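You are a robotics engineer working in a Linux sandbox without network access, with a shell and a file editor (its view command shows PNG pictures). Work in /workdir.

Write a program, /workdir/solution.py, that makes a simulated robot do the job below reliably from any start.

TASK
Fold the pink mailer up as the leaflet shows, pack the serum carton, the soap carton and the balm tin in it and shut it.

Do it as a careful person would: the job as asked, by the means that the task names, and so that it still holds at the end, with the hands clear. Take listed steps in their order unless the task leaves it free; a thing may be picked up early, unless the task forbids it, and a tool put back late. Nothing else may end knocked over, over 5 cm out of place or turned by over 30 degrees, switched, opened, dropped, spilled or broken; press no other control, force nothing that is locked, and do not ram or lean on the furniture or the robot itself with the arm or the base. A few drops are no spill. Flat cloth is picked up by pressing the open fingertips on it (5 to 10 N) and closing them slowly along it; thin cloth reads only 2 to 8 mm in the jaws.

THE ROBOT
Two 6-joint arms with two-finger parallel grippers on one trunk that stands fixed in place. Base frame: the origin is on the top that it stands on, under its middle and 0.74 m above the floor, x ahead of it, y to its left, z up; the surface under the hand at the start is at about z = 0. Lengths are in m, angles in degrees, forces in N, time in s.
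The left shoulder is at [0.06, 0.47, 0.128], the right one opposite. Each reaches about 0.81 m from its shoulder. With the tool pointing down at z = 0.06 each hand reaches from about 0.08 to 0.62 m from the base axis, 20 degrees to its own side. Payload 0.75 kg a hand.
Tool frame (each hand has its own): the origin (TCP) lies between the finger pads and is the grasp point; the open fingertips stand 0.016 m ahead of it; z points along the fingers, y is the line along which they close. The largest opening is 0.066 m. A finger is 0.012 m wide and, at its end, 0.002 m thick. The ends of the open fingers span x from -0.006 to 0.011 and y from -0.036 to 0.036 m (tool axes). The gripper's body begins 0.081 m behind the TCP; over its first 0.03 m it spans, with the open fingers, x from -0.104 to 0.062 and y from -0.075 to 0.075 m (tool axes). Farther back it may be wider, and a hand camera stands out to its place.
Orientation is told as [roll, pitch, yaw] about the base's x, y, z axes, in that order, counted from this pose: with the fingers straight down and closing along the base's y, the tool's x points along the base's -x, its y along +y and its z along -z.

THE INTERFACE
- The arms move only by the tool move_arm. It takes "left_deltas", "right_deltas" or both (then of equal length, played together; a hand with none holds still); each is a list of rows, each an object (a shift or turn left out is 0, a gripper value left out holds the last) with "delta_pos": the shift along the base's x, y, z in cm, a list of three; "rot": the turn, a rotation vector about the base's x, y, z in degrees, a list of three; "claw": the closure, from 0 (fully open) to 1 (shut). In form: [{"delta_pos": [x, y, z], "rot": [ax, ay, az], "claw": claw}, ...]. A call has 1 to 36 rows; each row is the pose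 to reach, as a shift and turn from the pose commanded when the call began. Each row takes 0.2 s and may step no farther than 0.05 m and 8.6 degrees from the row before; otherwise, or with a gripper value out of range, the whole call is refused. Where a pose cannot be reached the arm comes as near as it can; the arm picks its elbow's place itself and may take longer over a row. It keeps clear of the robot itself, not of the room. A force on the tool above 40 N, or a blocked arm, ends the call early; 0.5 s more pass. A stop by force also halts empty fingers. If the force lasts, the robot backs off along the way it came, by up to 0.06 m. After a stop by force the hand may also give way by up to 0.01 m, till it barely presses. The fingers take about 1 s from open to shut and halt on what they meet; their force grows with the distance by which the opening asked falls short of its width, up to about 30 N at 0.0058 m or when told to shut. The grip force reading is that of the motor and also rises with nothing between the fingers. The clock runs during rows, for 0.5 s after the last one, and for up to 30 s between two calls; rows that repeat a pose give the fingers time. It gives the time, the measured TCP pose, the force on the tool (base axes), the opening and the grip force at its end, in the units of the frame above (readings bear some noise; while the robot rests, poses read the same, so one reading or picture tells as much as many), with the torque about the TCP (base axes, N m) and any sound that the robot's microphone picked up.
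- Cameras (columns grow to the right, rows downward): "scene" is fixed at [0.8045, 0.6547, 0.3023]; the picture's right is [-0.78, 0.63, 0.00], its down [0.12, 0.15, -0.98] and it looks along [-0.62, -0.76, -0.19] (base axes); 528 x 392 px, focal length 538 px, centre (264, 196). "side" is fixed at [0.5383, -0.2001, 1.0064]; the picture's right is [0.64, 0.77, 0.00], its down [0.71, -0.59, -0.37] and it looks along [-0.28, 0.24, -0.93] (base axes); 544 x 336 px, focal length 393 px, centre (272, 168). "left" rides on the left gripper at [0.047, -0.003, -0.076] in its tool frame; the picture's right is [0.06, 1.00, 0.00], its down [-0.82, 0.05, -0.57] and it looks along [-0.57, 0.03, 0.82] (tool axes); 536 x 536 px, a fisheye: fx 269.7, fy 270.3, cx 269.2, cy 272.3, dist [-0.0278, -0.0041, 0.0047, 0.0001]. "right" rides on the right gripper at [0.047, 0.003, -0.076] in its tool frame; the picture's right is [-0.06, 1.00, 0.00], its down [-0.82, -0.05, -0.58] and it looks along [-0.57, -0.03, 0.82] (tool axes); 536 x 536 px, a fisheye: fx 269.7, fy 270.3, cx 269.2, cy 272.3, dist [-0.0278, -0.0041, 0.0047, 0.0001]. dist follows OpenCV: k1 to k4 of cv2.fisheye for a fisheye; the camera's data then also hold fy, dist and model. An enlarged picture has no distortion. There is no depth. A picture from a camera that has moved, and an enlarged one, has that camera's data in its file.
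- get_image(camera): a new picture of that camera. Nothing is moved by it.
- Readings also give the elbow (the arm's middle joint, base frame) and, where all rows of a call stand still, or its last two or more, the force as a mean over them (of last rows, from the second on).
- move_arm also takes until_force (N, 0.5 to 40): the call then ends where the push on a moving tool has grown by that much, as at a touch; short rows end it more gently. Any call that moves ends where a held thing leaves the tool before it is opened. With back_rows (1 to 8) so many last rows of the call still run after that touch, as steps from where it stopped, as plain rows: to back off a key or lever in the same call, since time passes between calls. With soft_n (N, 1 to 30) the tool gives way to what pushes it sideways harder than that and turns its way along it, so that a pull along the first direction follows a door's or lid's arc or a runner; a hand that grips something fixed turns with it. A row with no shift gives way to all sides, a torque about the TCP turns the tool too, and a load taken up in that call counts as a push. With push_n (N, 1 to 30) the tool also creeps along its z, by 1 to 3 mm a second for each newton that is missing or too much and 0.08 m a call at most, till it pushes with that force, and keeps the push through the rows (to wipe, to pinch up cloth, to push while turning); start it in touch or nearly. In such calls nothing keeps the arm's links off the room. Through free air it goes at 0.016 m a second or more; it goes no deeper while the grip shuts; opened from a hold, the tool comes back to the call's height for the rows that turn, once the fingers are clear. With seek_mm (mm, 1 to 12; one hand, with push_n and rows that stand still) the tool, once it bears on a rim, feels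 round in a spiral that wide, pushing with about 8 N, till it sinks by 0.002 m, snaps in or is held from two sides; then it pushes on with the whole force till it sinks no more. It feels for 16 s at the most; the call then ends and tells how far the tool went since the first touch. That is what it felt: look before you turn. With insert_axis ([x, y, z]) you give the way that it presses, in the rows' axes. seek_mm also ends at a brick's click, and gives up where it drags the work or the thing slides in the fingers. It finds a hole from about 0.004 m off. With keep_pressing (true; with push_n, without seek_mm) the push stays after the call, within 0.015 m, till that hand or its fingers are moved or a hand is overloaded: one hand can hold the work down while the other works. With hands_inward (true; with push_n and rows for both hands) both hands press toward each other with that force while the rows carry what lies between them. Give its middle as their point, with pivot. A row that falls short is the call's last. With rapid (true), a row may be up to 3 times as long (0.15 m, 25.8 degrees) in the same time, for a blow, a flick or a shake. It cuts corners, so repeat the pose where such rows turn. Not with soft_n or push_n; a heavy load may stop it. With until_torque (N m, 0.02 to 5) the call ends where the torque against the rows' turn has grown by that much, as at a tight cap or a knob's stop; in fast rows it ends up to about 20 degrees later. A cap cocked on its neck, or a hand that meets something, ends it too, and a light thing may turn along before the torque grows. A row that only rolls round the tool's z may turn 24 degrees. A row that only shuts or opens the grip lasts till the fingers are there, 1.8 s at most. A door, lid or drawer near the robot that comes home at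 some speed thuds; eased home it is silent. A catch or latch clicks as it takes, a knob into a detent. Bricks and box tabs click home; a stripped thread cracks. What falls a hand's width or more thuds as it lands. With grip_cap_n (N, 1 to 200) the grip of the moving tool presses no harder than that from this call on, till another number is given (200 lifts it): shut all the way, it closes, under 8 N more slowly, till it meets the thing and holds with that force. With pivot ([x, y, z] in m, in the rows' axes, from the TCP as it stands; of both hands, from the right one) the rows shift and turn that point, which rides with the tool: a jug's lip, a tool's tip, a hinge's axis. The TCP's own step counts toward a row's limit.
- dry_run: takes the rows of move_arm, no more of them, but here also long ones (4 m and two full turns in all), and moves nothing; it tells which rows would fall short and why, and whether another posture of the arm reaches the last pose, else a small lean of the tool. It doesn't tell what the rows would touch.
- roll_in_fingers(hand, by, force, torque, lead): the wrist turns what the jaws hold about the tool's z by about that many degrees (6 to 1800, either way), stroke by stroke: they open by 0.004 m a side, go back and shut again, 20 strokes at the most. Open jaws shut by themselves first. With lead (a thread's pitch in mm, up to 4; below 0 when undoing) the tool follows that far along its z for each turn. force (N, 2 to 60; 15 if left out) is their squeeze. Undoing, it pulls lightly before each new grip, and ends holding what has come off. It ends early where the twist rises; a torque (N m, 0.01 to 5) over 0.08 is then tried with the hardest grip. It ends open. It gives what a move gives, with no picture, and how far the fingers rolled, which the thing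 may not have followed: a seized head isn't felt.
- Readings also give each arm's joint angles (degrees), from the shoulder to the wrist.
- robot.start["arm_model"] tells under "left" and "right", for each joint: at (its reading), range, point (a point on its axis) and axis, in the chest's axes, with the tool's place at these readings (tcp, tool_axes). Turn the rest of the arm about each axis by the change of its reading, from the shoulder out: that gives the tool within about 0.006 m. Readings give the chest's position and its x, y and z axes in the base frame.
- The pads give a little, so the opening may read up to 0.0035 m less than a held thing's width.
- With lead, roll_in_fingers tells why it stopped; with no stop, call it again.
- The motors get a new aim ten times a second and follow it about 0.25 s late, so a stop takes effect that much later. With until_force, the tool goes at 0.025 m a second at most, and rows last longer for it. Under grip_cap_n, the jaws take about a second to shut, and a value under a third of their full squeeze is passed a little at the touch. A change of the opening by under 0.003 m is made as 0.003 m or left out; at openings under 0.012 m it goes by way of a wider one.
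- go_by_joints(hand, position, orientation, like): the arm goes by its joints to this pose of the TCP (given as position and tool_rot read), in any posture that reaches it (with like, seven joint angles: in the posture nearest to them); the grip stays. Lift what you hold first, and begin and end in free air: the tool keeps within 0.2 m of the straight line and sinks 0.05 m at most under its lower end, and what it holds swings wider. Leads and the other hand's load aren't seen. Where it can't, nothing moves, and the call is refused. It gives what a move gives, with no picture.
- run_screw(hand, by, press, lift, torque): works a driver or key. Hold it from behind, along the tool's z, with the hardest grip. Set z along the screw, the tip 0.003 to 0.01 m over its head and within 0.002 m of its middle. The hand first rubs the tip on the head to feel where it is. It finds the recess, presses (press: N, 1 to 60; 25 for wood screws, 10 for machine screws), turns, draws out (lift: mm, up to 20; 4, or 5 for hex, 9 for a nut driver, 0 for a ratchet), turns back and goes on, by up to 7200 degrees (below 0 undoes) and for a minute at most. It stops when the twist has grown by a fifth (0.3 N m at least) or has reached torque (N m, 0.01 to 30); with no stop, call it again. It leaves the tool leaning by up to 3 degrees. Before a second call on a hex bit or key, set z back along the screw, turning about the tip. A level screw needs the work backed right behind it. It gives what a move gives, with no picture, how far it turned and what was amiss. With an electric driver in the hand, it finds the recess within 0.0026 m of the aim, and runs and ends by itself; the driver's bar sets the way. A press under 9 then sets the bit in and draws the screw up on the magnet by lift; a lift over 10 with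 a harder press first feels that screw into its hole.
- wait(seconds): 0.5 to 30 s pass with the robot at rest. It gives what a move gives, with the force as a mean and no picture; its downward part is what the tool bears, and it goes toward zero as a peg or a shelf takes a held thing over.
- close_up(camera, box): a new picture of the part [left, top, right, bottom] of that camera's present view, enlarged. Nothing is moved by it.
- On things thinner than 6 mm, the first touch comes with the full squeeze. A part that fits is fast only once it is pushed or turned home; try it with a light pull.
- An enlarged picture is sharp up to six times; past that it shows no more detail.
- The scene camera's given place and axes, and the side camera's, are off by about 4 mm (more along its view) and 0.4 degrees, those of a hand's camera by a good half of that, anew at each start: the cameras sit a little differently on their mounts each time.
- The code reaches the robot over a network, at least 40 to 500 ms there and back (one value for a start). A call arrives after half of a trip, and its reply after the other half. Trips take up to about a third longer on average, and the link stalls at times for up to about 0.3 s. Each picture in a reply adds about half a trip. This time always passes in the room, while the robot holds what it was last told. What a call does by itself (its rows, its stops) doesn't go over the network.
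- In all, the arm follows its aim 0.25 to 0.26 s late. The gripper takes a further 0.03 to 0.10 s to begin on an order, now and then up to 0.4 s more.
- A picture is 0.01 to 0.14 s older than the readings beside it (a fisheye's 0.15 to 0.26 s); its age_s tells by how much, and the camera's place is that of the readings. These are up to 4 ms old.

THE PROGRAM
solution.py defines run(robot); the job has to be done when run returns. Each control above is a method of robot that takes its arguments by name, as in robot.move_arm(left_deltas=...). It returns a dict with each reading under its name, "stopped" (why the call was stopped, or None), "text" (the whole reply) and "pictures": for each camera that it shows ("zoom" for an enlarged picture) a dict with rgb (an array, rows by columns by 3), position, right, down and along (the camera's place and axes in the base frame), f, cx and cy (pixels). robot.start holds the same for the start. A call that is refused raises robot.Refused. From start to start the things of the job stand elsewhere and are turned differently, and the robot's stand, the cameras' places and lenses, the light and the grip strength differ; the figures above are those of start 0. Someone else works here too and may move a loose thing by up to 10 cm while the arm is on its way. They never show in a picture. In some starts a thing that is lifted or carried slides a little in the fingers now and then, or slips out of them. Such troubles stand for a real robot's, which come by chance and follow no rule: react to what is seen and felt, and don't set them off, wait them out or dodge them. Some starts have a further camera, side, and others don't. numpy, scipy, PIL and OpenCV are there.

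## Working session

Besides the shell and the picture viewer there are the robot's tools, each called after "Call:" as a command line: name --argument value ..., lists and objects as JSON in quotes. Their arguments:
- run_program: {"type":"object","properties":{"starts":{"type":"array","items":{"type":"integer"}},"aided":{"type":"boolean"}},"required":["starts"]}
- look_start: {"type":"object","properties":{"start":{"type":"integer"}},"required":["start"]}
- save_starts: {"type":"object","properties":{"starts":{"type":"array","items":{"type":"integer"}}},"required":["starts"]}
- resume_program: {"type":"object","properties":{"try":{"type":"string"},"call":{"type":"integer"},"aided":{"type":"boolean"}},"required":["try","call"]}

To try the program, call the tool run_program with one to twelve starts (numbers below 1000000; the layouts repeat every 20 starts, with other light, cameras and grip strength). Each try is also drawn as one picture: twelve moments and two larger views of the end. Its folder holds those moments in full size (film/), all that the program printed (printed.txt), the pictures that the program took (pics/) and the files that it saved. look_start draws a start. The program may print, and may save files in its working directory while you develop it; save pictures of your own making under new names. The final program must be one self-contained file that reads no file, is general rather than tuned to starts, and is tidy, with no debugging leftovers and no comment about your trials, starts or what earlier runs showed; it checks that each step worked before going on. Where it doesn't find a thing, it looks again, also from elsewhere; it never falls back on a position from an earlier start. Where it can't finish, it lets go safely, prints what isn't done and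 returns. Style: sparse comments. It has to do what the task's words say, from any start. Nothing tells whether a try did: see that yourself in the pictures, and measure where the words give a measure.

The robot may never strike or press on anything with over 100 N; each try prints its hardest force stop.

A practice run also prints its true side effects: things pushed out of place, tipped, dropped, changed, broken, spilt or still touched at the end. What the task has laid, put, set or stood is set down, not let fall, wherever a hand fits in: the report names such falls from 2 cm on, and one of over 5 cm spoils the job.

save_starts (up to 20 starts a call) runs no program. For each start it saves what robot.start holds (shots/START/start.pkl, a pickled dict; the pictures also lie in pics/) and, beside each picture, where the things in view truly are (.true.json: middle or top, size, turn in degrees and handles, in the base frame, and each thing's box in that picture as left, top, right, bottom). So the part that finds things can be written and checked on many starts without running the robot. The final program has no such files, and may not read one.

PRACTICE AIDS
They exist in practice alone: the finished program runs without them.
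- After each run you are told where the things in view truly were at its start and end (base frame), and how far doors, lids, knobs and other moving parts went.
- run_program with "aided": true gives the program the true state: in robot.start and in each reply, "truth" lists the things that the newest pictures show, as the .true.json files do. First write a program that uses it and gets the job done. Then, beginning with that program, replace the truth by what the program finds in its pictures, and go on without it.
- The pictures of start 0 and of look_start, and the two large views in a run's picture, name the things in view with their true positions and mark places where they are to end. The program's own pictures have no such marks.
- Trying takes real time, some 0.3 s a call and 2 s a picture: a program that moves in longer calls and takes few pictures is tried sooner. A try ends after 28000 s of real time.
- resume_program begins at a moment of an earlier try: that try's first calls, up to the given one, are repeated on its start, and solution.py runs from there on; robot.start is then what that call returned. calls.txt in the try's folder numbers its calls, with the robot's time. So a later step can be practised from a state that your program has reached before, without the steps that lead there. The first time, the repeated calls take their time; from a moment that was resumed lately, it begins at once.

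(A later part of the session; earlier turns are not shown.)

Call:
run_program --starts '[40,41,42,43,44,45,46,47,48,49,50,51]' --aided true

```text
start 40: the program ran to its end; ended at 204 s after 101 calls; force stops 0; side effects: none; picture: runs/066_start40/film.png
truly, at the start (base frame, m): pink mailer middle [0.252, -0.11, 0.002], turned 102.0 degrees; serum carton middle [0.211, 0.226, 0.024], turned 91.0 degrees; pink mailer inside top [0.249, -0.111, 0.003], turned 102.0 degrees; soap carton middle [0.281, 0.227, 0.02], turned 84.0 degrees; balm tin middle [0.354, 0.216, 0.02], turned 88.0 degrees; pink mailer front wall middle [0.34, -0.091, 0.002], turned to 0.0 degrees (shut 90.0, open 0.0); pink mailer right front ear middle [0.312, 0.027, 0.002], turned to -0.0 degrees (shut 90.0, open 0.0); pink mailer right outer wall middle [0.225, 0.016, 0.002], turned to -0.0 degrees (shut 90.0, open 0.0); pink mailer left front ear middle [0.365, -0.209, 0.002], turned to -0.0 degrees (shut 90.0, open 0.0); pink mailer right wall top middle [0.217, 0.049, 0.002], turned to 0.0 degrees (shut 90.0, open 0.0); pink mailer right inner wall middle [0.21, 0.082, 0.002], turned to 0.0 degrees (shut 90.0, open 0.0); pink mailer left outer wall middle [0.28, -0.236, 0.002], turned to -0.0 degrees (shut 90.0, open 0.0); pink mailer back wall middle [0.165, -0.129, 0.002], turned to -0.0 degrees (shut 90.0, open 0.0); order board middle [0.283, 0.223, 0.005], turned 88.0 degrees; pink mailer right back ear middle [0.14, -0.011, 0.002], turned to 0.0 degrees (shut 90.0, open 0.0); pink mailer left wall top middle [0.288, -0.269, 0.002], turned to 0.0 degrees (shut 90.0, open 0.0)
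truly, at the end (base frame, m): pink mailer middle [0.252, -0.11, 0.002], turned 102.0 degrees; serum carton middle [0.254, -0.042, 0.018], turned -2.0 degrees; pink mailer inside top [0.249, -0.111, 0.003], turned 102.0 degrees; soap carton middle [0.235, 0.054, 0.014], turned -1.0 degrees; balm tin middle [0.274, 0.003, 0.014], turned 17.0 degrees; pink mailer right outer wall middle [0.225, 0.016, 0.002], turned to -0.0 degrees (shut 90.0, open 0.0); pink mailer right front ear middle [0.312, 0.027, 0.002], turned to -0.0 degrees (shut 90.0, open 0.0); pink mailer right wall top middle [0.217, 0.049, 0.002], turned to 0.0 degrees (shut 90.0, open 0.0); pink mailer front wall middle [0.34, -0.091, 0.002], turned to 0.0 degrees (shut 90.0, open 0.0); pink mailer right inner wall middle [0.21, 0.082, 0.002], turned to -0.0 degrees (shut 90.0, open 0.0); pink mailer right back ear middle [0.14, -0.011, 0.002], turned to 0.0 degrees (shut 90.0, open 0.0); pink mailer back wall middle [0.165, -0.129, 0.002], turned to 0.0 degrees (shut 90.0, open 0.0); pink mailer left inner wall middle [0.295, -0.302, 0.002], turned to 0.0 degrees (shut 90.0, open 0.0); pink mailer left front ear middle [0.365, -0.209, 0.002], turned to -0.0 degrees (shut 90.0, open 0.0); pink mailer left wall top middle [0.288, -0.269, 0.002], turned to 0.0 degrees (shut 90.0, open 0.0); pink mailer left outer wall middle [0.28, -0.236, 0.002], turned to -0.0 degrees (shut 90.0, open 0.0)
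truly, parts that move: pink mailer front wall turns from 90 (shut) to 0 (open) degrees: 0 at the start, 0 to 0 on the way, 0 at the end; pink mailer right front ear turns from 90 (shut) to 0 (open) degrees: -0 at the start, -0 to -0 on the way, -0 at the end; pink mailer right outer wall turns from 90 (shut) to 0 (open) degrees: -0 at the start, -0 to -0 on the way, -0 at the end; pink mailer left front ear turns from 90 (shut) to 0 (open) degrees: -0 at the start, -0 to -0 on the way, -0 at the end; pink mailer right wall top turns from 90 (shut) to 0 (open) degrees: 0 at the start, 0 to 0 on the way, 0 at the end; pink mailer right inner wall turns from 90 (shut) to 0 (open) degrees: 0 at the start, 0 to 0 on the way, -0 at the end; pink mailer left outer wall turns from 90 (shut) to 0 (open) degrees: -0 at the start, -0 to -0 on the way, -0 at the end; pink mailer back wall turns from 90 (shut) to 0 (open) degrees: -0 at the start, -0 to -0 on the way, 0 at the end
calibrated [7, 8] [ 248.6 -110.    12.7] 0.79 0.92
held balm tin 0.98 [0. 0. 2.] [ 0.  -1.5  0. ] 46.7
held soap carton 0.96 [-0.7 -0.   1.2] [0. 1. 0.] 43.0
held serum carton 0.91 [ 0.5 -0.   0.5] [ 0.  -0.8 -0. ] 27.8
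DONE pack_serum

start 41: the program ran to its end; ended at 175 s after 104 calls; force stops 0; side effects: none; picture: runs/066_start41/film.png
truly, at the start (base frame, m): pink mailer middle [0.293, -0.135, 0.002], turned 83.0 degrees; serum carton middle [0.199, 0.258, 0.024], turned 79.0 degrees; pink mailer inside top [0.289, -0.134, 0.003], turned 83.0 degrees; soap carton middle [0.268, 0.245, 0.02], turned 72.0 degrees; balm tin middle [0.338, 0.22, 0.02], turned 76.0 degrees; pink mailer right outer wall middle [0.31, -0.007, 0.002], turned to -0.0 degrees (shut 90.0, open 0.0); pink mailer right wall top middle [0.314, 0.027, 0.002], turned to 0.0 degrees (shut 90.0, open 0.0); pink mailer right back ear middle [0.221, -0.003, 0.002], turned to 0.0 degrees (shut 90.0, open 0.0); pink mailer right inner wall middle [0.318, 0.06, 0.002], turned to 0.0 degrees (shut 90.0, open 0.0); pink mailer right front ear middle [0.396, -0.026, 0.002], turned to -0.0 degrees (shut 90.0, open 0.0); pink mailer back wall middle [0.204, -0.123, 0.002], turned to -0.0 degrees (shut 90.0, open 0.0); pink mailer front wall middle [0.382, -0.146, 0.002], turned to 0.0 degrees (shut 90.0, open 0.0); pink mailer right lid wing middle [0.13, -0.003, 0.002], turned to 0.0 degrees (shut 90.0, open 0.0); order board middle [0.269, 0.241, 0.005], turned 76.0 degrees; pink mailer lid middle [0.117, -0.112, 0.002], turned to -0.0 degrees (shut 90.0, open 0.0); pink mailer left outer wall middle [0.276, -0.263, 0.002], turned to -0.0 degrees (shut 90.0, open 0.0)
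truly, at the end (base frame, m): pink mailer middle [0.293, -0.135, 0.002], turned 83.0 degrees; serum carton middle [0.249, -0.042, 0.018], turned 0.0 degrees; pink mailer inside top [0.289, -0.134, 0.003], turned 83.0 degrees; soap carton middle [0.232, 0.054, 0.013], turned 0.0 degrees; balm tin middle [0.273, 0.006, 0.014], turned 7.0 degrees; pink mailer right back ear middle [0.221, -0.003, 0.002], turned to 0.0 degrees (shut 90.0, open 0.0); pink mailer right outer wall middle [0.31, -0.007, 0.002], turned to -0.0 degrees (shut 90.0, open 0.0); pink mailer right wall top middle [0.314, 0.027, 0.002], turned to 0.0 degrees (shut 90.0, open 0.0); pink mailer right inner wall middle [0.318, 0.06, 0.002], turned to -0.0 degrees (shut 90.0, open 0.0); pink mailer back wall middle [0.204, -0.123, 0.002], turned to 0.0 degrees (shut 90.0, open 0.0); pink mailer right front ear middle [0.396, -0.026, 0.002], turned to -0.0 degrees (shut 90.0, open 0.0); pink mailer right lid wing middle [0.13, -0.003, 0.002], turned to 0.0 degrees (shut 90.0, open 0.0); pink mailer front wall middle [0.382, -0.146, 0.002], turned to -0.0 degrees (shut 90.0, open 0.0); pink mailer lid middle [0.117, -0.112, 0.002], turned to -0.0 degrees (shut 90.0, open 0.0); pink mailer left inner wall middle [0.268, -0.329, 0.002], turned to -0.0 degrees (shut 90.0, open 0.0); pink mailer left wall top middle [0.272, -0.296, 0.002], turned to -0.0 degrees (shut 90.0, open 0.0)
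truly, parts that move: pink mailer right outer wall turns from 90 (shut) to 0 (open) degrees: -0 at the start, -0 to -0 on the way, -0 at the end; pink mailer right wall top turns from 90 (shut) to 0 (open) degrees: 0 at the start, 0 to 0 on the way, 0 at the end; pink mailer right back ear turns from 90 (shut) to 0 (open) degrees: 0 at the start, 0 to 0 on the way, 0 at the end; pink mailer right inner wall turns from 90 (shut) to 0 (open) degrees: 0 at the start, 0 to 0 on the way, -0 at the end; pink mailer right front ear turns from 90 (shut) to 0 (open) degrees: -0 at the start, -0 to -0 on the way, -0 at the end; pink mailer back wall turns from 90 (shut) to 0 (open) degrees: -0 at the start, -0 to -0 on the way, 0 at the end; pink mailer front wall turns from 90 (shut) to 0 (open) degrees: 0 at the start, 0 to 0 on the way, -0 at the end; pink mailer right lid wing turns from 90 (shut) to 0 (open) degrees: 0 at the start, 0 to 0 on the way, 0 at the end
calibrated [7, 7] [ 291.5 -135.9   -7.4] 1.08 0.97
held balm tin 0.92 [ 1.3 -0.  -0. ] [-0.  -0.5  0. ] 46.5
held soap carton 0.89 [0.3 0.  1.2] [ 0.   5.5 -0. ] 42.9
held serum carton 0.95 [ 0.9  0.  -0.5] [-0.  -0.7  0. ] 27.9
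DONE pack_serum

start 42: the program ran to its end; ended at 205 s after 101 calls; force stops 0; side effects: none; picture: runs/066_start42/film.png
truly, at the start (base frame, m): pink mailer middle [0.265, -0.105, 0.002], turned 87.0 degrees; serum carton middle [0.204, 0.222, 0.024], turned 109.0 degrees; pink mailer inside top [0.261, -0.105, 0.003], turned 87.0 degrees; soap carton middle [0.27, 0.245, 0.02], turned 102.0 degrees; balm tin middle [0.344, 0.257, 0.02], turned 106.0 degrees; pink mailer right outer wall middle [0.272, 0.023, 0.002], turned to -0.0 degrees (shut 90.0, open 0.0); pink mailer front wall middle [0.354, -0.11, 0.002], turned to 0.0 degrees (shut 90.0, open 0.0); pink mailer right front ear middle [0.36, 0.011, 0.002], turned to -0.0 degrees (shut 90.0, open 0.0); pink mailer right wall top middle [0.274, 0.057, 0.002], turned to 0.0 degrees (shut 90.0, open 0.0); pink mailer back wall middle [0.175, -0.1, 0.002], turned to -0.0 degrees (shut 90.0, open 0.0); pink mailer right back ear middle [0.183, 0.02, 0.002], turned to 0.0 degrees (shut 90.0, open 0.0); pink mailer right inner wall middle [0.276, 0.09, 0.002], turned to 0.0 degrees (shut 90.0, open 0.0); pink mailer left outer wall middle [0.257, -0.234, 0.002], turned to -0.0 degrees (shut 90.0, open 0.0); pink mailer left front ear middle [0.346, -0.231, 0.002], turned to -0.0 degrees (shut 90.0, open 0.0); pink mailer lid middle [0.088, -0.095, 0.002], turned to -0.0 degrees (shut 90.0, open 0.0); order board middle [0.273, 0.242, 0.005], turned 106.0 degrees
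truly, at the end (base frame, m): pink mailer middle [0.265, -0.105, 0.002], turned 87.0 degrees; serum carton middle [0.249, -0.047, 0.018], turned 1.0 degrees; pink mailer inside top [0.261, -0.105, 0.003], turned 87.0 degrees; soap carton middle [0.234, 0.049, 0.014], turned 0.0 degrees; balm tin middle [0.271, 0.0, 0.014], turned 34.0 degrees; pink mailer right outer wall middle [0.272, 0.023, 0.002], turned to -0.0 degrees (shut 90.0, open 0.0); pink mailer right wall top middle [0.274, 0.057, 0.002], turned to 0.0 degrees (shut 90.0, open 0.0); pink mailer right back ear middle [0.183, 0.02, 0.002], turned to -0.0 degrees (shut 90.0, open 0.0); pink mailer right front ear middle [0.36, 0.011, 0.002], turned to 0.0 degrees (shut 90.0, open 0.0); pink mailer back wall middle [0.175, -0.1, 0.002], turned to 0.0 degrees (shut 90.0, open 0.0); pink mailer front wall middle [0.354, -0.11, 0.002], turned to 0.0 degrees (shut 90.0, open 0.0); pink mailer right inner wall middle [0.276, 0.09, 0.002], turned to 0.0 degrees (shut 90.0, open 0.0); pink mailer right lid wing middle [0.093, 0.014, 0.002], turned to 0.0 degrees (shut 90.0, open 0.0); pink mailer lid middle [0.088, -0.095, 0.002], turned to -0.0 degrees (shut 90.0, open 0.0); pink mailer left outer wall middle [0.257, -0.234, 0.002], turned to -0.0 degrees (shut 90.0, open 0.0); pink mailer left inner wall middle [0.254, -0.301, 0.002], turned to -0.0 degrees (shut 90.0, open 0.0)
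truly, parts that move: pink mailer right outer wall turns from 90 (shut) to 0 (open) degrees: -0 at the start, -0 to -0 on the way, -0 at the end; pink mailer front wall turns from 90 (shut) to 0 (open) degrees: 0 at the start, 0 to 0 on the way, 0 at the end; pink mailer right front ear turns from 90 (shut) to 0 (open) degrees: -0 at the start, -0 to -0 on the way, 0 at the end; pink mailer right wall top turns from 90 (shut) to 0 (open) degrees: 0 at the start, 0 to 0 on the way, 0 at the end; pink mailer back wall turns from 90 (shut) to 0 (open) degrees: -0 at the start, -0 to -0 on the way, 0 at the end; pink mailer right back ear turns from 90 (shut) to 0 (open) degrees: 0 at the start, 0 to 0 on the way, -0 at the end; pink mailer right inner wall turns from 90 (shut) to 0 (open) degrees: 0 at the start, 0 to 0 on the way, 0 at the end; pink mailer left outer wall turns from 90 (shut) to 0 (open) degrees: -0 at the start, -0 to -0 on the way, -0 at the end
calibrated [7, 8] [263.8 -99.4  -2.7] 0.96 0.89
held balm tin 0.77 [ 7.  -0.  -6.5] [-0.  -7.5 -0. ] 46.5
held soap carton 0.92 [ 1.1  0.  -2.8] [0.  0.5 0. ] 43.0
held serum carton 0.75 [ 0.5  0.  -1. ] [-0.   0.5  0. ] 28.3
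DONE pack_serum

start 43: the program ran to its end; ended at 181 s after 105 calls; force stops 0; side effects: none; picture: runs/066_start43/film.png
truly, at the start (base frame, m): pink mailer middle [0.247, -0.126, 0.002], turned 105.0 degrees; serum carton middle [0.191, 0.237, 0.024], turned 98.0 degrees; pink mailer inside top [0.243, -0.127, 0.003], turned 105.0 degrees; soap carton middle [0.26, 0.247, 0.02], turned 91.0 degrees; balm tin middle [0.335, 0.245, 0.02], turned 95.0 degrees; pink mailer front wall middle [0.334, -0.103, 0.002], turned to 0.0 degrees (shut 90.0, open 0.0); pink mailer right front ear middle [0.302, 0.014, 0.002], turned to -0.0 degrees (shut 90.0, open 0.0); pink mailer left front ear middle [0.363, -0.221, 0.002], turned to -0.0 degrees (shut 90.0, open 0.0); pink mailer right outer wall middle [0.215, -0.001, 0.002], turned to -0.0 degrees (shut 90.0, open 0.0); order board middle [0.263, 0.243, 0.005], turned 95.0 degrees; pink mailer right wall top middle [0.206, 0.032, 0.002], turned to 0.0 degrees (shut 90.0, open 0.0); pink mailer left outer wall middle [0.28, -0.25, 0.002], turned to -0.0 degrees (shut 90.0, open 0.0); pink mailer back wall middle [0.161, -0.148, 0.002], turned to -0.0 degrees (shut 90.0, open 0.0); pink mailer right inner wall middle [0.198, 0.064, 0.002], turned to 0.0 degrees (shut 90.0, open 0.0); pink mailer left wall top middle [0.288, -0.283, 0.002], turned to 0.0 degrees (shut 90.0, open 0.0); pink mailer right back ear middle [0.131, -0.031, 0.002], turned to 0.0 degrees (shut 90.0, open 0.0)
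truly, at the end (base frame, m): pink mailer middle [0.247, -0.126, 0.002], turned 105.0 degrees; serum carton middle [0.247, -0.04, 0.018], turned -2.0 degrees; pink mailer inside top [0.243, -0.127, 0.003], turned 105.0 degrees; soap carton middle [0.226, 0.056, 0.014], turned 0.0 degrees; balm tin middle [0.274, 0.008, 0.014], turned 30.0 degrees; pink mailer right outer wall middle [0.215, -0.001, 0.002], turned to -0.0 degrees (shut 90.0, open 0.0); pink mailer right front ear middle [0.302, 0.014, 0.002], turned to -0.0 degrees (shut 90.0, open 0.0); pink mailer right wall top middle [0.206, 0.032, 0.002], turned to 0.0 degrees (shut 90.0, open 0.0); pink mailer right inner wall middle [0.198, 0.064, 0.002], turned to -0.0 degrees (shut 90.0, open 0.0); pink mailer front wall middle [0.334, -0.103, 0.002], turned to 0.0 degrees (shut 90.0, open 0.0); pink mailer right back ear middle [0.131, -0.031, 0.002], turned to 0.0 degrees (shut 90.0, open 0.0); pink mailer back wall middle [0.161, -0.148, 0.002], turned to -0.0 degrees (shut 90.0, open 0.0); pink mailer left inner wall middle [0.297, -0.315, 0.002], turned to -0.0 degrees (shut 90.0, open 0.0); pink mailer left wall top middle [0.288, -0.283, 0.002], turned to -0.0 degrees (shut 90.0, open 0.0); pink mailer left outer wall middle [0.28, -0.25, 0.002], turned to -0.0 degrees (shut 90.0, open 0.0); pink mailer right lid wing middle [0.047, -0.064, 0.002], turned to 0.0 degrees (shut 90.0, open 0.0)
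truly, parts that move: pink mailer front wall turns from 90 (shut) to 0 (open) degrees: 0 at the start, 0 to 0 on the way, 0 at the end; pink mailer right front ear turns from 90 (shut) to 0 (open) degrees: -0 at the start, -0 to -0 on the way, -0 at the end; pink mailer left front ear turns from 90 (shut) to 0 (open) degrees: -0 at the start, -0 to -0 on the way, -0 at the end; pink mailer right outer wall turns from 90 (shut) to 0 (open) degrees: -0 at the start, -0 to -0 on the way, -0 at the end; pink mailer right wall top turns from 90 (shut) to 0 (open) degrees: 0 at the start, 0 to 0.1 on the way, 0 at the end; pink mailer left outer wall turns from 90 (shut) to 0 (open) degrees: -0 at the start, -0 to -0 on the way, -0 at the end; pink mailer back wall turns from 90 (shut) to 0 (open) degrees: -0 at the start, -0 to -0 on the way, -0 at the end; pink mailer right inner wall turns from 90 (shut) to 0 (open) degrees: 0 at the start, 0 to 0 on the way, -0 at the end
calibrated [7, 8] [ 247.7 -128.    14. ] 0.51 0.75
held balm tin 0.96 [ 3.  -0.   0.7] [-0. -2. -0.] 46.8
held soap carton 0.95 [-1.7  0.  -0.8] [-0.  1.  0.] 43.0
held serum carton 0.91 [-0.   0.  -0.8] [-0.  -0.5  0. ] 27.8
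DONE pack_serum

start 44: the program ran to its end; ended at 204 s after 112 calls; force stops 0; side effects: none; picture: runs/066_start44/film.png
truly, at the start (base frame, m): pink mailer middle [0.277, -0.128, 0.002], turned 93.0 degrees; serum carton middle [0.198, 0.23, 0.024], turned 88.0 degrees; pink mailer inside top [0.273, -0.128, 0.003], turned 93.0 degrees; soap carton middle [0.268, 0.228, 0.02], turned 81.0 degrees; balm tin middle [0.341, 0.213, 0.02], turned 85.0 degrees; pink mailer right outer wall middle [0.27, 0.001, 0.002], turned to -0.0 degrees (shut 90.0, open 0.0); pink mailer right front ear middle [0.358, -0.001, 0.002], turned to -0.0 degrees (shut 90.0, open 0.0); pink mailer right wall top middle [0.268, 0.035, 0.002], turned to 0.0 degrees (shut 90.0, open 0.0); pink mailer front wall middle [0.366, -0.122, 0.002], turned to 0.0 degrees (shut 90.0, open 0.0); order board middle [0.27, 0.224, 0.005], turned 85.0 degrees; pink mailer right back ear middle [0.182, -0.012, 0.002], turned to 0.0 degrees (shut 90.0, open 0.0); pink mailer back wall middle [0.188, -0.133, 0.002], turned to -0.0 degrees (shut 90.0, open 0.0); pink mailer right inner wall middle [0.266, 0.068, 0.002], turned to 0.0 degrees (shut 90.0, open 0.0); pink mailer right lid wing middle [0.093, -0.029, 0.002], turned to 0.0 degrees (shut 90.0, open 0.0); pink mailer left outer wall middle [0.285, -0.256, 0.002], turned to -0.0 degrees (shut 90.0, open 0.0); pink mailer lid middle [0.1, -0.138, 0.002], turned to -0.0 degrees (shut 90.0, open 0.0)
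truly, at the end (base frame, m): pink mailer middle [0.277, -0.128, 0.002], turned 93.0 degrees; serum carton middle [0.257, -0.041, 0.018], turned -2.0 degrees; pink mailer inside top [0.273, -0.128, 0.003], turned 93.0 degrees; soap carton middle [0.238, 0.054, 0.014], turned 0.0 degrees; balm tin middle [0.277, 0.005, 0.014], turned 14.0 degrees; pink mailer right outer wall middle [0.27, 0.001, 0.002], turned to -0.0 degrees (shut 90.0, open 0.0); pink mailer right wall top middle [0.268, 0.035, 0.002], turned to -0.0 degrees (shut 90.0, open 0.0); pink mailer right back ear middle [0.182, -0.012, 0.002], turned to 0.0 degrees (shut 90.0, open 0.0); pink mailer right front ear middle [0.358, -0.001, 0.002], turned to 0.0 degrees (shut 90.0, open 0.0); pink mailer right inner wall middle [0.266, 0.068, 0.002], turned to 0.0 degrees (shut 90.0, open 0.0); pink mailer back wall middle [0.188, -0.133, 0.002], turned to -0.0 degrees (shut 90.0, open 0.0); pink mailer front wall middle [0.366, -0.122, 0.002], turned to 0.0 degrees (shut 90.0, open 0.0); pink mailer right lid wing middle [0.093, -0.029, 0.002], turned to 0.0 degrees (shut 90.0, open 0.0); pink mailer left inner wall middle [0.289, -0.323, 0.002], turned to -0.0 degrees (shut 90.0, open 0.0); pink mailer left wall top middle [0.287, -0.29, 0.002], turned to -0.0 degrees (shut 90.0, open 0.0); pink mailer lid middle [0.1, -0.138, 0.002], turned to 0.0 degrees (shut 90.0, open 0.0)
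truly, parts that move: pink mailer right outer wall turns from 90 (shut) to 0 (open) degrees: -0 at the start, -0 to -0 on the way, -0 at the end; pink mailer right front ear turns from 90 (shut) to 0 (open) degrees: -0 at the start, -0 to -0 on the way, 0 at the end; pink mailer right wall top turns from 90 (shut) to 0 (open) degrees: 0 at the start, 0 to 0 on the way, -0 at the end; pink mailer front wall turns from 90 (shut) to 0 (open) degrees: 0 at the start, 0 to 0 on the way, 0 at the end; pink mailer right back ear turns from 90 (shut) to 0 (open) degrees: 0 at the start, 0 to 0 on the way, 0 at the end; pink mailer back wall turns from 90 (shut) to 0 (open) degrees: -0 at the start, -0 to -0 on the way, -0 at the end; pink mailer right inner wall turns from 90 (shut) to 0 (open) degrees: 0 at the start, 0 to 0 on the way, 0 at the end; pink mailer right lid wing turns from 90 (shut) to 0 (open) degrees: 0 at the start, 0 to 0 on the way, 0 at the end
calibrated [7, 8] [ 269.8 -127.4    3.2] 1.06 0.87
held balm tin 0.94 [-0.2  0.  -3. ] [ 0.  -0.5  0. ] 46.5
held soap carton 0.93 [-0.5 -0.  -4.3] [-0.  -0.2 -0. ] 43.0
held serum carton 0.91 [ 1.5  0.  -2.5] [ 0.  -1.5 -0. ] 27.8
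DONE pack_serum

start 45: the program ran to its end; ended at 175 s after 97 calls; force stops 0; side effects: none; picture: runs/066_start45/film.png
truly, at the start (base frame, m): pink mailer middle [0.255, -0.114, 0.002], turned 75.0 degrees; serum carton middle [0.193, 0.21, 0.024], turned 97.0 degrees; pink mailer inside top [0.252, -0.113, 0.003], turned 75.0 degrees; soap carton middle [0.263, 0.218, 0.02], turned 90.0 degrees; balm tin middle [0.337, 0.215, 0.02], turned 94.0 degrees; pink mailer front wall middle [0.342, -0.137, 0.002], turned to 0.0 degrees (shut 90.0, open 0.0); pink mailer right front ear middle [0.372, -0.02, 0.002], turned to -0.0 degrees (shut 90.0, open 0.0); pink mailer right outer wall middle [0.289, 0.011, 0.002], turned to -0.0 degrees (shut 90.0, open 0.0); pink mailer right wall top middle [0.298, 0.043, 0.002], turned to 0.0 degrees (shut 90.0, open 0.0); pink mailer left front ear middle [0.309, -0.254, 0.002], turned to -0.0 degrees (shut 90.0, open 0.0); pink mailer back wall middle [0.169, -0.09, 0.002], turned to -0.0 degrees (shut 90.0, open 0.0); pink mailer right inner wall middle [0.307, 0.076, 0.002], turned to 0.0 degrees (shut 90.0, open 0.0); pink mailer left outer wall middle [0.222, -0.238, 0.002], turned to -0.0 degrees (shut 90.0, open 0.0); pink mailer right back ear middle [0.202, 0.026, 0.002], turned to 0.0 degrees (shut 90.0, open 0.0); order board middle [0.265, 0.214, 0.005], turned 94.0 degrees; pink mailer left wall top middle [0.213, -0.271, 0.002], turned to 0.0 degrees (shut 90.0, open 0.0)
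truly, at the end (base frame, m): pink mailer middle [0.255, -0.114, 0.002], turned 75.0 degrees; serum carton middle [0.252, -0.042, 0.018], turned -1.0 degrees; pink mailer inside top [0.252, -0.113, 0.003], turned 75.0 degrees; soap carton middle [0.232, 0.053, 0.014], turned 1.0 degrees; balm tin middle [0.275, 0.005, 0.014], turned 24.0 degrees; pink mailer right outer wall middle [0.289, 0.011, 0.002], turned to -0.0 degrees (shut 90.0, open 0.0); pink mailer right wall top middle [0.298, 0.043, 0.002], turned to 0.0 degrees (shut 90.0, open 0.0); pink mailer right back ear middle [0.202, 0.026, 0.002], turned to -0.0 degrees (shut 90.0, open 0.0); pink mailer right front ear middle [0.372, -0.02, 0.002], turned to 0.0 degrees (shut 90.0, open 0.0); pink mailer right inner wall middle [0.307, 0.076, 0.002], turned to -0.0 degrees (shut 90.0, open 0.0); pink mailer back wall middle [0.169, -0.09, 0.002], turned to 0.0 degrees (shut 90.0, open 0.0); pink mailer front wall middle [0.342, -0.137, 0.002], turned to -0.0 degrees (shut 90.0, open 0.0); pink mailer right lid wing middle [0.112, 0.039, 0.002], turned to 0.0 degrees (shut 90.0, open 0.0); pink mailer lid middle [0.084, -0.067, 0.002], turned to -0.0 degrees (shut 90.0, open 0.0); pink mailer left inner wall middle [0.204, -0.303, 0.002], turned to -0.0 degrees (shut 90.0, open 0.0); pink mailer left front ear middle [0.309, -0.254, 0.002], turned to -0.0 degrees (shut 90.0, open 0.0)
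truly, parts that move: pink mailer front wall turns from 90 (shut) to 0 (open) degrees: 0 at the start, 0 to 0 on the way, -0 at the end; pink mailer right front ear turns from 90 (shut) to 0 (open) degrees: -0 at the start, -0 to -0 on the way, 0 at the end; pink mailer right outer wall turns from 90 (shut) to 0 (open) degrees: -0 at the start, -0 to -0 on the way, -0 at the end; pink mailer right wall top turns from 90 (shut) to 0 (open) degrees: 0 at the start, 0 to 0 on the way, 0 at the end; pink mailer left front ear turns from 90 (shut) to 0 (open) degrees: -0 at the start, -0 to -0 on the way, -0 at the end; pink mailer back wall turns from 90 (shut) to 0 (open) degrees: -0 at the start, -0 to -0 on the way, 0 at the end; pink mailer right inner wall turns from 90 (shut) to 0 (open) degrees: 0 at the start, 0 to 0 on the way, -0 at the end; pink mailer left outer wall turns from 90 (shut) to 0 (open) degrees: -0 at the start, -0 to -0 on the way, -0 at the end
calibrated [7, 8] [ 251.3 -113.2  -15.7] 0.86 0.96
held balm tin 0.91 [ 1.2 -0.  -1.3] [ 0.  -0.7 -0. ] 47.0
held soap carton 0.84 [ 0.5 -0.   0. ] [ 0.  -4.7 -0. ] 43.0
held serum carton 0.88 [ 1.8 -0.  -1.2] [-0.  -0.5 -0. ] 28.0
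DONE pack_serum

start 46: the program ran to its end; ended at 178 s after 104 calls; force stops 0; side effects: none; picture: runs/066_start46/film.png
truly, at the start (base frame, m): pink mailer middle [0.29, -0.096, 0.002], turned 80.0 degrees; serum carton middle [0.2, 0.242, 0.024], turned 76.0 degrees; pink mailer inside top [0.287, -0.095, 0.003], turned 80.0 degrees; soap carton middle [0.268, 0.225, 0.02], turned 69.0 degrees; balm tin middle [0.336, 0.196, 0.02], turned 73.0 degrees; pink mailer front wall middle [0.378, -0.112, 0.002], turned to 0.0 degrees (shut 90.0, open 0.0); pink mailer right front ear middle [0.399, 0.007, 0.002], turned to -0.0 degrees (shut 90.0, open 0.0); pink mailer right outer wall middle [0.314, 0.031, 0.002], turned to -0.0 degrees (shut 90.0, open 0.0); order board middle [0.269, 0.221, 0.005], turned 73.0 degrees; pink mailer right wall top middle [0.32, 0.064, 0.002], turned to 0.0 degrees (shut 90.0, open 0.0); pink mailer right inner wall middle [0.326, 0.097, 0.002], turned to 0.0 degrees (shut 90.0, open 0.0); pink mailer back wall middle [0.202, -0.08, 0.002], turned to -0.0 degrees (shut 90.0, open 0.0); pink mailer right back ear middle [0.226, 0.039, 0.002], turned to 0.0 degrees (shut 90.0, open 0.0); pink mailer left front ear middle [0.355, -0.231, 0.002], turned to -0.0 degrees (shut 90.0, open 0.0); pink mailer left outer wall middle [0.267, -0.223, 0.002], turned to -0.0 degrees (shut 90.0, open 0.0); pink mailer left wall top middle [0.261, -0.256, 0.002], turned to 0.0 degrees (shut 90.0, open 0.0)
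truly, at the end (base frame, m): pink mailer middle [0.29, -0.096, 0.002], turned 80.0 degrees; serum carton middle [0.251, -0.039, 0.018], turned -1.0 degrees; pink mailer inside top [0.287, -0.095, 0.003], turned 80.0 degrees; soap carton middle [0.231, 0.056, 0.014], turned 1.0 degrees; balm tin middle [0.275, 0.009, 0.014], turned 3.0 degrees; pink mailer right outer wall middle [0.314, 0.031, 0.002], turned to -0.0 degrees (shut 90.0, open 0.0); pink mailer right back ear middle [0.226, 0.039, 0.002], turned to -0.0 degrees (shut 90.0, open 0.0); pink mailer back wall middle [0.202, -0.08, 0.002], turned to -0.0 degrees (shut 90.0, open 0.0); pink mailer right wall top middle [0.32, 0.064, 0.002], turned to 0.0 degrees (shut 90.0, open 0.0); pink mailer right inner wall middle [0.326, 0.097, 0.002], turned to -0.0 degrees (shut 90.0, open 0.0); pink mailer right front ear middle [0.399, 0.007, 0.002], turned to 0.0 degrees (shut 90.0, open 0.0); pink mailer front wall middle [0.378, -0.112, 0.002], turned to 0.0 degrees (shut 90.0, open 0.0); pink mailer right lid wing middle [0.135, 0.044, 0.002], turned to 0.0 degrees (shut 90.0, open 0.0); pink mailer lid middle [0.116, -0.064, 0.002], turned to 0.0 degrees (shut 90.0, open 0.0); pink mailer left back ear middle [0.182, -0.199, 0.002], turned to 0.0 degrees (shut 90.0, open 0.0); pink mailer left outer wall middle [0.267, -0.223, 0.002], turned to -0.0 degrees (shut 90.0, open 0.0)
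truly, parts that move: pink mailer front wall turns from 90 (shut) to 0 (open) degrees: 0 at the start, 0 to 0 on the way, 0 at the end; pink mailer right front ear turns from 90 (shut) to 0 (open) degrees: -0 at the start, -0 to -0 on the way, 0 at the end; pink mailer right outer wall turns from 90 (shut) to 0 (open) degrees: -0 at the start, -0 to -0 on the way, -0 at the end; pink mailer right wall top turns from 90 (shut) to 0 (open) degrees: 0 at the start, 0 to 0 on the way, 0 at the end; pink mailer right inner wall turns from 90 (shut) to 0 (open) degrees: 0 at the start, 0 to 0 on the way, -0 at the end; pink mailer back wall turns from 90 (shut) to 0 (open) degrees: -0 at the start, -0 to -0 on the way, -0 at the end; pink mailer right back ear turns from 90 (shut) to 0 (open) degrees: 0 at the start, 0 to 0 on the way, -0 at the end; pink mailer left front ear turns from 90 (shut) to 0 (open) degrees: -0 at the start, -0 to -0 on the way, -0 at the end
calibrated [7, 7] [287.6 -98.8 -11.4] 0.62 0.94
held balm tin 0.93 [ 3.5 -0.  -2.1] [-0.  -0.5 -0. ] 46.9
held soap carton 0.88 [ 0.7  0.  -2. ] [ 0.   0.5 -0. ] 43.0
held serum carton 0.89 [ 2.5 -0.  -1.7] [ 0.  -0.7  0. ] 28.1
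DONE pack_serum

start 47: the program ran to its end; ended at 197 s after 96 calls; force stops 0; side effects: none; picture: runs/066_start47/film.png
truly, at the start (base frame, m): pink mailer middle [0.25, -0.119, 0.002], turned 95.0 degrees; serum carton middle [0.215, 0.195, 0.024], turned 114.0 degrees; pink mailer inside top [0.246, -0.119, 0.003], turned 95.0 degrees; soap carton middle [0.279, 0.224, 0.02], turned 107.0 degrees; balm tin middle [0.35, 0.244, 0.02], turned 111.0 degrees; order board middle [0.282, 0.222, 0.005], turned 111.0 degrees; pink mailer front wall middle [0.339, -0.111, 0.002], turned to 0.0 degrees (shut 90.0, open 0.0); pink mailer right front ear middle [0.327, 0.009, 0.002], turned to -0.0 degrees (shut 90.0, open 0.0); pink mailer right outer wall middle [0.239, 0.009, 0.002], turned to -0.0 degrees (shut 90.0, open 0.0); pink mailer right wall top middle [0.236, 0.043, 0.002], turned to 0.0 degrees (shut 90.0, open 0.0); pink mailer left front ear middle [0.349, -0.232, 0.002], turned to -0.0 degrees (shut 90.0, open 0.0); pink mailer right inner wall middle [0.233, 0.076, 0.002], turned to 0.0 degrees (shut 90.0, open 0.0); pink mailer back wall middle [0.161, -0.127, 0.002], turned to -0.0 degrees (shut 90.0, open 0.0); pink mailer left outer wall middle [0.262, -0.248, 0.002], turned to -0.0 degrees (shut 90.0, open 0.0); pink mailer right back ear middle [0.152, -0.006, 0.002], turned to 0.0 degrees (shut 90.0, open 0.0); pink mailer left wall top middle [0.265, -0.281, 0.002], turned to 0.0 degrees (shut 90.0, open 0.0)
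truly, at the end (base frame, m): pink mailer middle [0.25, -0.119, 0.002], turned 95.0 degrees; serum carton middle [0.243, -0.041, 0.018], turned -1.0 degrees; pink mailer inside top [0.246, -0.119, 0.003], turned 95.0 degrees; soap carton middle [0.227, 0.054, 0.014], turned 2.0 degrees; balm tin middle [0.269, 0.006, 0.014], turned 41.0 degrees; pink mailer right outer wall middle [0.239, 0.009, 0.002], turned to -0.0 degrees (shut 90.0, open 0.0); pink mailer right wall top middle [0.236, 0.043, 0.002], turned to 0.0 degrees (shut 90.0, open 0.0); pink mailer right front ear middle [0.327, 0.009, 0.002], turned to 0.0 degrees (shut 90.0, open 0.0); pink mailer right inner wall middle [0.233, 0.076, 0.002], turned to -0.0 degrees (shut 90.0, open 0.0); pink mailer right back ear middle [0.152, -0.006, 0.002], turned to 0.0 degrees (shut 90.0, open 0.0); pink mailer front wall middle [0.339, -0.111, 0.002], turned to 0.0 degrees (shut 90.0, open 0.0); pink mailer back wall middle [0.161, -0.127, 0.002], turned to 0.0 degrees (shut 90.0, open 0.0); pink mailer left inner wall middle [0.267, -0.314, 0.002], turned to -0.0 degrees (shut 90.0, open 0.0); pink mailer right lid wing middle [0.063, -0.026, 0.002], turned to 0.0 degrees (shut 90.0, open 0.0); pink mailer left wall top middle [0.265, -0.281, 0.002], turned to -0.0 degrees (shut 90.0, open 0.0); pink mailer lid middle [0.073, -0.135, 0.002], turned to -0.0 degrees (shut 90.0, open 0.0)
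truly, parts that move: pink mailer front wall turns from 90 (shut) to 0 (open) degrees: 0 at the start, 0 to 0 on the way, 0 at the end; pink mailer right front ear turns from 90 (shut) to 0 (open) degrees: -0 at the start, -0 to -0 on the way, 0 at the end; pink mailer right outer wall turns from 90 (shut) to 0 (open) degrees: -0 at the start, -0 to -0 on the way, -0 at the end; pink mailer right wall top turns from 90 (shut) to 0 (open) degrees: 0 at the start, 0 to 0.2 on the way, 0 at the end; pink mailer left front ear turns from 90 (shut) to 0 (open) degrees: -0 at the start, -0 to -0 on the way, -0 at the end; pink mailer right inner wall turns from 90 (shut) to 0 (open) degrees: 0 at the start, 0 to 0 on the way, -0 at the end; pink mailer back wall turns from 90 (shut) to 0 (open) degrees: -0 at the start, -0 to -0 on the way, 0 at the end; pink mailer left outer wall turns from 90 (shut) to 0 (open) degrees: -0 at the start, -0 to -0 on the way, 0 at the end
calibrated [7, 8] [ 254.4 -119.1    5.1] 0.72 0.75
held balm tin 0.92 [ 1.9  0.  -1.9] [ 0.  -1.3 -0. ] 46.7
held soap carton 0.73 [ 0.8 -0.  -1.7] [-0.  -8.3 -0. ] 43.5
held serum carton 0.86 [-1.2 -0.   1.1] [-0.  4.  0.] 27.8
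DONE pack_serum

start 48: the program ran to its end; ended at 194 s after 104 calls; force stops 0; side effects: none; picture: runs/066_start48/film.png
truly, at the start (base frame, m): pink mailer middle [0.251, -0.116, 0.002], turned 67.0 degrees; serum carton middle [0.201, 0.237, 0.024], turned 94.0 degrees; pink mailer inside top [0.247, -0.114, 0.003], turned 67.0 degrees; soap carton middle [0.271, 0.243, 0.02], turned 87.0 degrees; balm tin middle [0.345, 0.236, 0.02], turned 91.0 degrees; pink mailer right front ear middle [0.379, -0.038, 0.002], turned to -0.0 degrees (shut 90.0, open 0.0); pink mailer right outer wall middle [0.3, 0.003, 0.002], turned to -0.0 degrees (shut 90.0, open 0.0); order board middle [0.273, 0.239, 0.005], turned 91.0 degrees; pink mailer right wall top middle [0.313, 0.035, 0.002], turned to 0.0 degrees (shut 90.0, open 0.0); pink mailer right inner wall middle [0.326, 0.065, 0.002], turned to 0.0 degrees (shut 90.0, open 0.0); pink mailer front wall middle [0.333, -0.15, 0.002], turned to 0.0 degrees (shut 90.0, open 0.0); pink mailer right back ear middle [0.216, 0.03, 0.002], turned to 0.0 degrees (shut 90.0, open 0.0); pink mailer back wall middle [0.168, -0.081, 0.002], turned to -0.0 degrees (shut 90.0, open 0.0); pink mailer left front ear middle [0.286, -0.261, 0.002], turned to -0.0 degrees (shut 90.0, open 0.0); pink mailer right lid wing middle [0.128, 0.054, 0.002], turned to 0.0 degrees (shut 90.0, open 0.0); pink mailer left outer wall middle [0.201, -0.235, 0.002], turned to -0.0 degrees (shut 90.0, open 0.0)
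truly, at the end (base frame, m): pink mailer middle [0.251, -0.116, 0.002], turned 67.0 degrees; serum carton middle [0.248, -0.043, 0.018], turned 0.0 degrees; pink mailer inside top [0.247, -0.114, 0.003], turned 67.0 degrees; soap carton middle [0.23, 0.054, 0.014], turned 0.0 degrees; balm tin middle [0.273, 0.005, 0.014], turned 21.0 degrees; pink mailer right outer wall middle [0.3, 0.003, 0.002], turned to -0.0 degrees (shut 90.0, open 0.0); pink mailer right back ear middle [0.216, 0.03, 0.002], turned to -0.0 degrees (shut 90.0, open 0.0); pink mailer right wall top middle [0.313, 0.035, 0.002], turned to 0.0 degrees (shut 90.0, open 0.0); pink mailer back wall middle [0.168, -0.081, 0.002], turned to 0.0 degrees (shut 90.0, open 0.0); pink mailer right inner wall middle [0.326, 0.065, 0.002], turned to 0.0 degrees (shut 90.0, open 0.0); pink mailer right front ear middle [0.379, -0.038, 0.002], turned to 0.0 degrees (shut 90.0, open 0.0); pink mailer front wall middle [0.333, -0.15, 0.002], turned to 0.0 degrees (shut 90.0, open 0.0); pink mailer right lid wing middle [0.128, 0.054, 0.002], turned to 0.0 degrees (shut 90.0, open 0.0); pink mailer lid middle [0.087, -0.048, 0.002], turned to 0.0 degrees (shut 90.0, open 0.0); pink mailer left outer wall middle [0.201, -0.235, 0.002], turned to -0.0 degrees (shut 90.0, open 0.0); pink mailer left back ear middle [0.123, -0.194, 0.002], turned to 0.0 degrees (shut 90.0, open 0.0)
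truly, parts that move: pink mailer right front ear turns from 90 (shut) to 0 (open) degrees: -0 at the start, -0 to -0 on the way, 0 at the end; pink mailer right outer wall turns from 90 (shut) to 0 (open) degrees: -0 at the start, -0 to -0 on the way, -0 at the end; pink mailer right wall top turns from 90 (shut) to 0 (open) degrees: 0 at the start, 0 to 0 on the way, 0 at the end; pink mailer right inner wall turns from 90 (shut) to 0 (open) degrees: 0 at the start, 0 to 0 on the way, 0 at the end; pink mailer front wall turns from 90 (shut) to 0 (open) degrees: 0 at the start, 0 to 0 on the way, 0 at the end; pink mailer right back ear turns from 90 (shut) to 0 (open) degrees: 0 at the start, 0 to 0 on the way, -0 at the end; pink mailer back wall turns from 90 (shut) to 0 (open) degrees: -0 at the start, -0 to -0 on the way, 0 at the end; pink mailer left front ear turns from 90 (shut) to 0 (open) degrees: -0 at the start, -0 to -0 on the way, -0 at the end
calibrated [7, 8] [ 250.3 -115.1  -22.8] 0.92 0.93
held balm tin 0.91 [ 1.4  0.  -3.4] [ 0.   0.3 -0. ] 47.2
held soap carton 0.9 [ 0.2 -0.  -6.2] [-0.  -3.5 -0. ] 43.2
held serum carton 0.83 [ 1.9  0.  -1.6] [ 0.  -3.5  0. ] 28.0
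DONE pack_serum

start 49: the program ran to its end; ended at 247 s after 120 calls; force stops 0; side effects: none; picture: runs/066_start49/film.png
truly, at the start (base frame, m): pink mailer middle [0.249, -0.12, 0.002], turned 103.0 degrees; serum carton middle [0.197, 0.23, 0.024], turned 92.0 degrees; pink mailer inside top [0.245, -0.12, 0.003], turned 103.0 degrees; soap carton middle [0.267, 0.233, 0.02], turned 85.0 degrees; balm tin middle [0.341, 0.223, 0.02], turned 89.0 degrees; pink mailer right front ear middle [0.308, 0.018, 0.002], turned to -0.0 degrees (shut 90.0, open 0.0); pink mailer right outer wall middle [0.22, 0.006, 0.002], turned to -0.0 degrees (shut 90.0, open 0.0); pink mailer front wall middle [0.336, -0.099, 0.002], turned to 0.0 degrees (shut 90.0, open 0.0); pink mailer right wall top middle [0.213, 0.039, 0.002], turned to 0.0 degrees (shut 90.0, open 0.0); order board middle [0.269, 0.229, 0.005], turned 89.0 degrees; pink mailer right inner wall middle [0.205, 0.072, 0.002], turned to 0.0 degrees (shut 90.0, open 0.0); pink mailer right back ear middle [0.136, -0.021, 0.002], turned to 0.0 degrees (shut 90.0, open 0.0); pink mailer back wall middle [0.162, -0.14, 0.002], turned to -0.0 degrees (shut 90.0, open 0.0); pink mailer left front ear middle [0.362, -0.218, 0.002], turned to -0.0 degrees (shut 90.0, open 0.0); pink mailer left outer wall middle [0.278, -0.245, 0.002], turned to -0.0 degrees (shut 90.0, open 0.0); pink mailer right lid wing middle [0.051, -0.053, 0.002], turned to 0.0 degrees (shut 90.0, open 0.0)
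truly, at the end (base frame, m): pink mailer middle [0.249, -0.12, 0.002], turned 103.0 degrees; serum carton middle [0.25, -0.042, 0.018], turned -1.0 degrees; pink mailer inside top [0.245, -0.12, 0.003], turned 103.0 degrees; soap carton middle [0.23, 0.055, 0.014], turned 0.0 degrees; balm tin middle [0.275, 0.007, 0.014], turned 15.0 degrees; pink mailer right outer wall middle [0.22, 0.006, 0.002], turned to -0.0 degrees (shut 90.0, open 0.0); pink mailer right front ear middle [0.308, 0.018, 0.002], turned to 0.0 degrees (shut 90.0, open 0.0); pink mailer right wall top middle [0.213, 0.039, 0.002], turned to 0.0 degrees (shut 90.0, open 0.0); pink mailer front wall middle [0.336, -0.1, 0.002], turned to 0.0 degrees (shut 90.0, open 0.0); pink mailer right inner wall middle [0.205, 0.072, 0.002], turned to 0.0 degrees (shut 90.0, open 0.0); pink mailer right back ear middle [0.136, -0.021, 0.002], turned to 0.0 degrees (shut 90.0, open 0.0); pink mailer back wall middle [0.162, -0.14, 0.002], turned to -0.0 degrees (shut 90.0, open 0.0); pink mailer left inner wall middle [0.293, -0.311, 0.002], turned to -0.0 degrees (shut 90.0, open 0.0); pink mailer left wall top middle [0.286, -0.278, 0.002], turned to -0.0 degrees (shut 90.0, open 0.0); pink mailer left front ear middle [0.362, -0.218, 0.002], turned to -0.0 degrees (shut 90.0, open 0.0); pink mailer right lid wing middle [0.051, -0.053, 0.002], turned to -0.0 degrees (shut 90.0, open 0.0)
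truly, parts that move: pink mailer right front ear turns from 90 (shut) to 0 (open) degrees: -0 at the start, -0.1 to -0 on the way, 0 at the end; pink mailer right outer wall turns from 90 (shut) to 0 (open) degrees: -0 at the start, -0 to -0 on the way, -0 at the end; pink mailer front wall turns from 90 (shut) to 0 (open) degrees: 0 at the start, 0 to 0 on the way, 0 at the end; pink mailer right wall top turns from 90 (shut) to 0 (open) degrees: 0 at the start, 0 to 0 on the way, 0 at the end; pink mailer right inner wall turns from 90 (shut) to 0 (open) degrees: 0 at the start, 0 to 0 on the way, 0 at the end; pink mailer right back ear turns from 90 (shut) to 0 (open) degrees: 0 at the start, 0 to 0 on the way, 0 at the end; pink mailer back wall turns from 90 (shut) to 0 (open) degrees: -0 at the start, -0 to -0 on the way, -0 at the end; pink mailer left front ear turns from 90 (shut) to 0 (open) degrees: -0 at the start, -0 to -0 on the way, -0 at the end
calibrated [7, 8] [ 247.  -120.7   13. ] 0.48 0.96
Starting a step anew, as stopped in row 5 (left hand): the held thing left the tool; the commanded pose is now the measured one
held balm tin 0.95 [-0.3 -0.  -1. ] [0. 0. 0.] 46.8
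held soap carton 0.95 [-1.9 -0.   0.2] [-0. -1. -0.] 43.3
held serum carton 0.91 [ 0.6  0.  -2. ] [-0.  1. -0.] 28.1
DONE pack_serum

start 50: the program ran to its end; ended at 201 s after 113 calls; force stops 0; side effects: none; picture: runs/066_start50/film.png
truly, at the start (base frame, m): pink mailer middle [0.253, -0.12, 0.002], turned 67.0 degrees; serum carton middle [0.202, 0.244, 0.024], turned 92.0 degrees; pink mailer inside top [0.249, -0.119, 0.003], turned 67.0 degrees; soap carton middle [0.272, 0.246, 0.02], turned 85.0 degrees; balm tin middle [0.346, 0.237, 0.02], turned 89.0 degrees; pink mailer right outer wall middle [0.304, -0.002, 0.002], turned to -0.0 degrees (shut 90.0, open 0.0); pink mailer right wall top middle [0.317, 0.03, 0.002], turned to 0.0 degrees (shut 90.0, open 0.0); pink mailer right back ear middle [0.22, 0.026, 0.002], turned to 0.0 degrees (shut 90.0, open 0.0); pink mailer right inner wall middle [0.33, 0.06, 0.002], turned to 0.0 degrees (shut 90.0, open 0.0); pink mailer right front ear middle [0.382, -0.043, 0.002], turned to -0.0 degrees (shut 90.0, open 0.0); pink mailer back wall middle [0.171, -0.085, 0.002], turned to -0.0 degrees (shut 90.0, open 0.0); pink mailer front wall middle [0.335, -0.155, 0.002], turned to 0.0 degrees (shut 90.0, open 0.0); pink mailer right lid wing middle [0.132, 0.05, 0.002], turned to 0.0 degrees (shut 90.0, open 0.0); pink mailer lid middle [0.09, -0.051, 0.002], turned to -0.0 degrees (shut 90.0, open 0.0); order board middle [0.274, 0.242, 0.005], turned 89.0 degrees; pink mailer left outer wall middle [0.203, -0.239, 0.002], turned to -0.0 degrees (shut 90.0, open 0.0)
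truly, at the end (base frame, m): pink mailer middle [0.253, -0.12, 0.002], turned 67.0 degrees; serum carton middle [0.246, -0.044, 0.018], turned 0.0 degrees; pink mailer inside top [0.249, -0.119, 0.003], turned 67.0 degrees; soap carton middle [0.231, 0.052, 0.014], turned 1.0 degrees; balm tin middle [0.271, 0.003, 0.014], turned 18.0 degrees; pink mailer right outer wall middle [0.304, -0.002, 0.002], turned to -0.0 degrees (shut 90.0, open 0.0); pink mailer right back ear middle [0.22, 0.026, 0.002], turned to -0.0 degrees (shut 90.0, open 0.0); pink mailer right wall top middle [0.317, 0.03, 0.002], turned to 0.0 degrees (shut 90.0, open 0.0); pink mailer back wall middle [0.171, -0.085, 0.002], turned to 0.0 degrees (shut 90.0, open 0.0); pink mailer right inner wall middle [0.33, 0.06, 0.002], turned to 0.0 degrees (shut 90.0, open 0.0); pink mailer right front ear middle [0.382, -0.043, 0.002], turned to 0.0 degrees (shut 90.0, open 0.0); pink mailer front wall middle [0.335, -0.155, 0.002], turned to 0.0 degrees (shut 90.0, open 0.0); pink mailer right lid wing middle [0.132, 0.05, 0.002], turned to 0.0 degrees (shut 90.0, open 0.0); pink mailer lid middle [0.09, -0.051, 0.002], turned to 0.0 degrees (shut 90.0, open 0.0); pink mailer left front ear middle [0.287, -0.266, 0.002], turned to -0.0 degrees (shut 90.0, open 0.0); pink mailer left back ear middle [0.125, -0.197, 0.002], turned to 0.0 degrees (shut 90.0, open 0.0)
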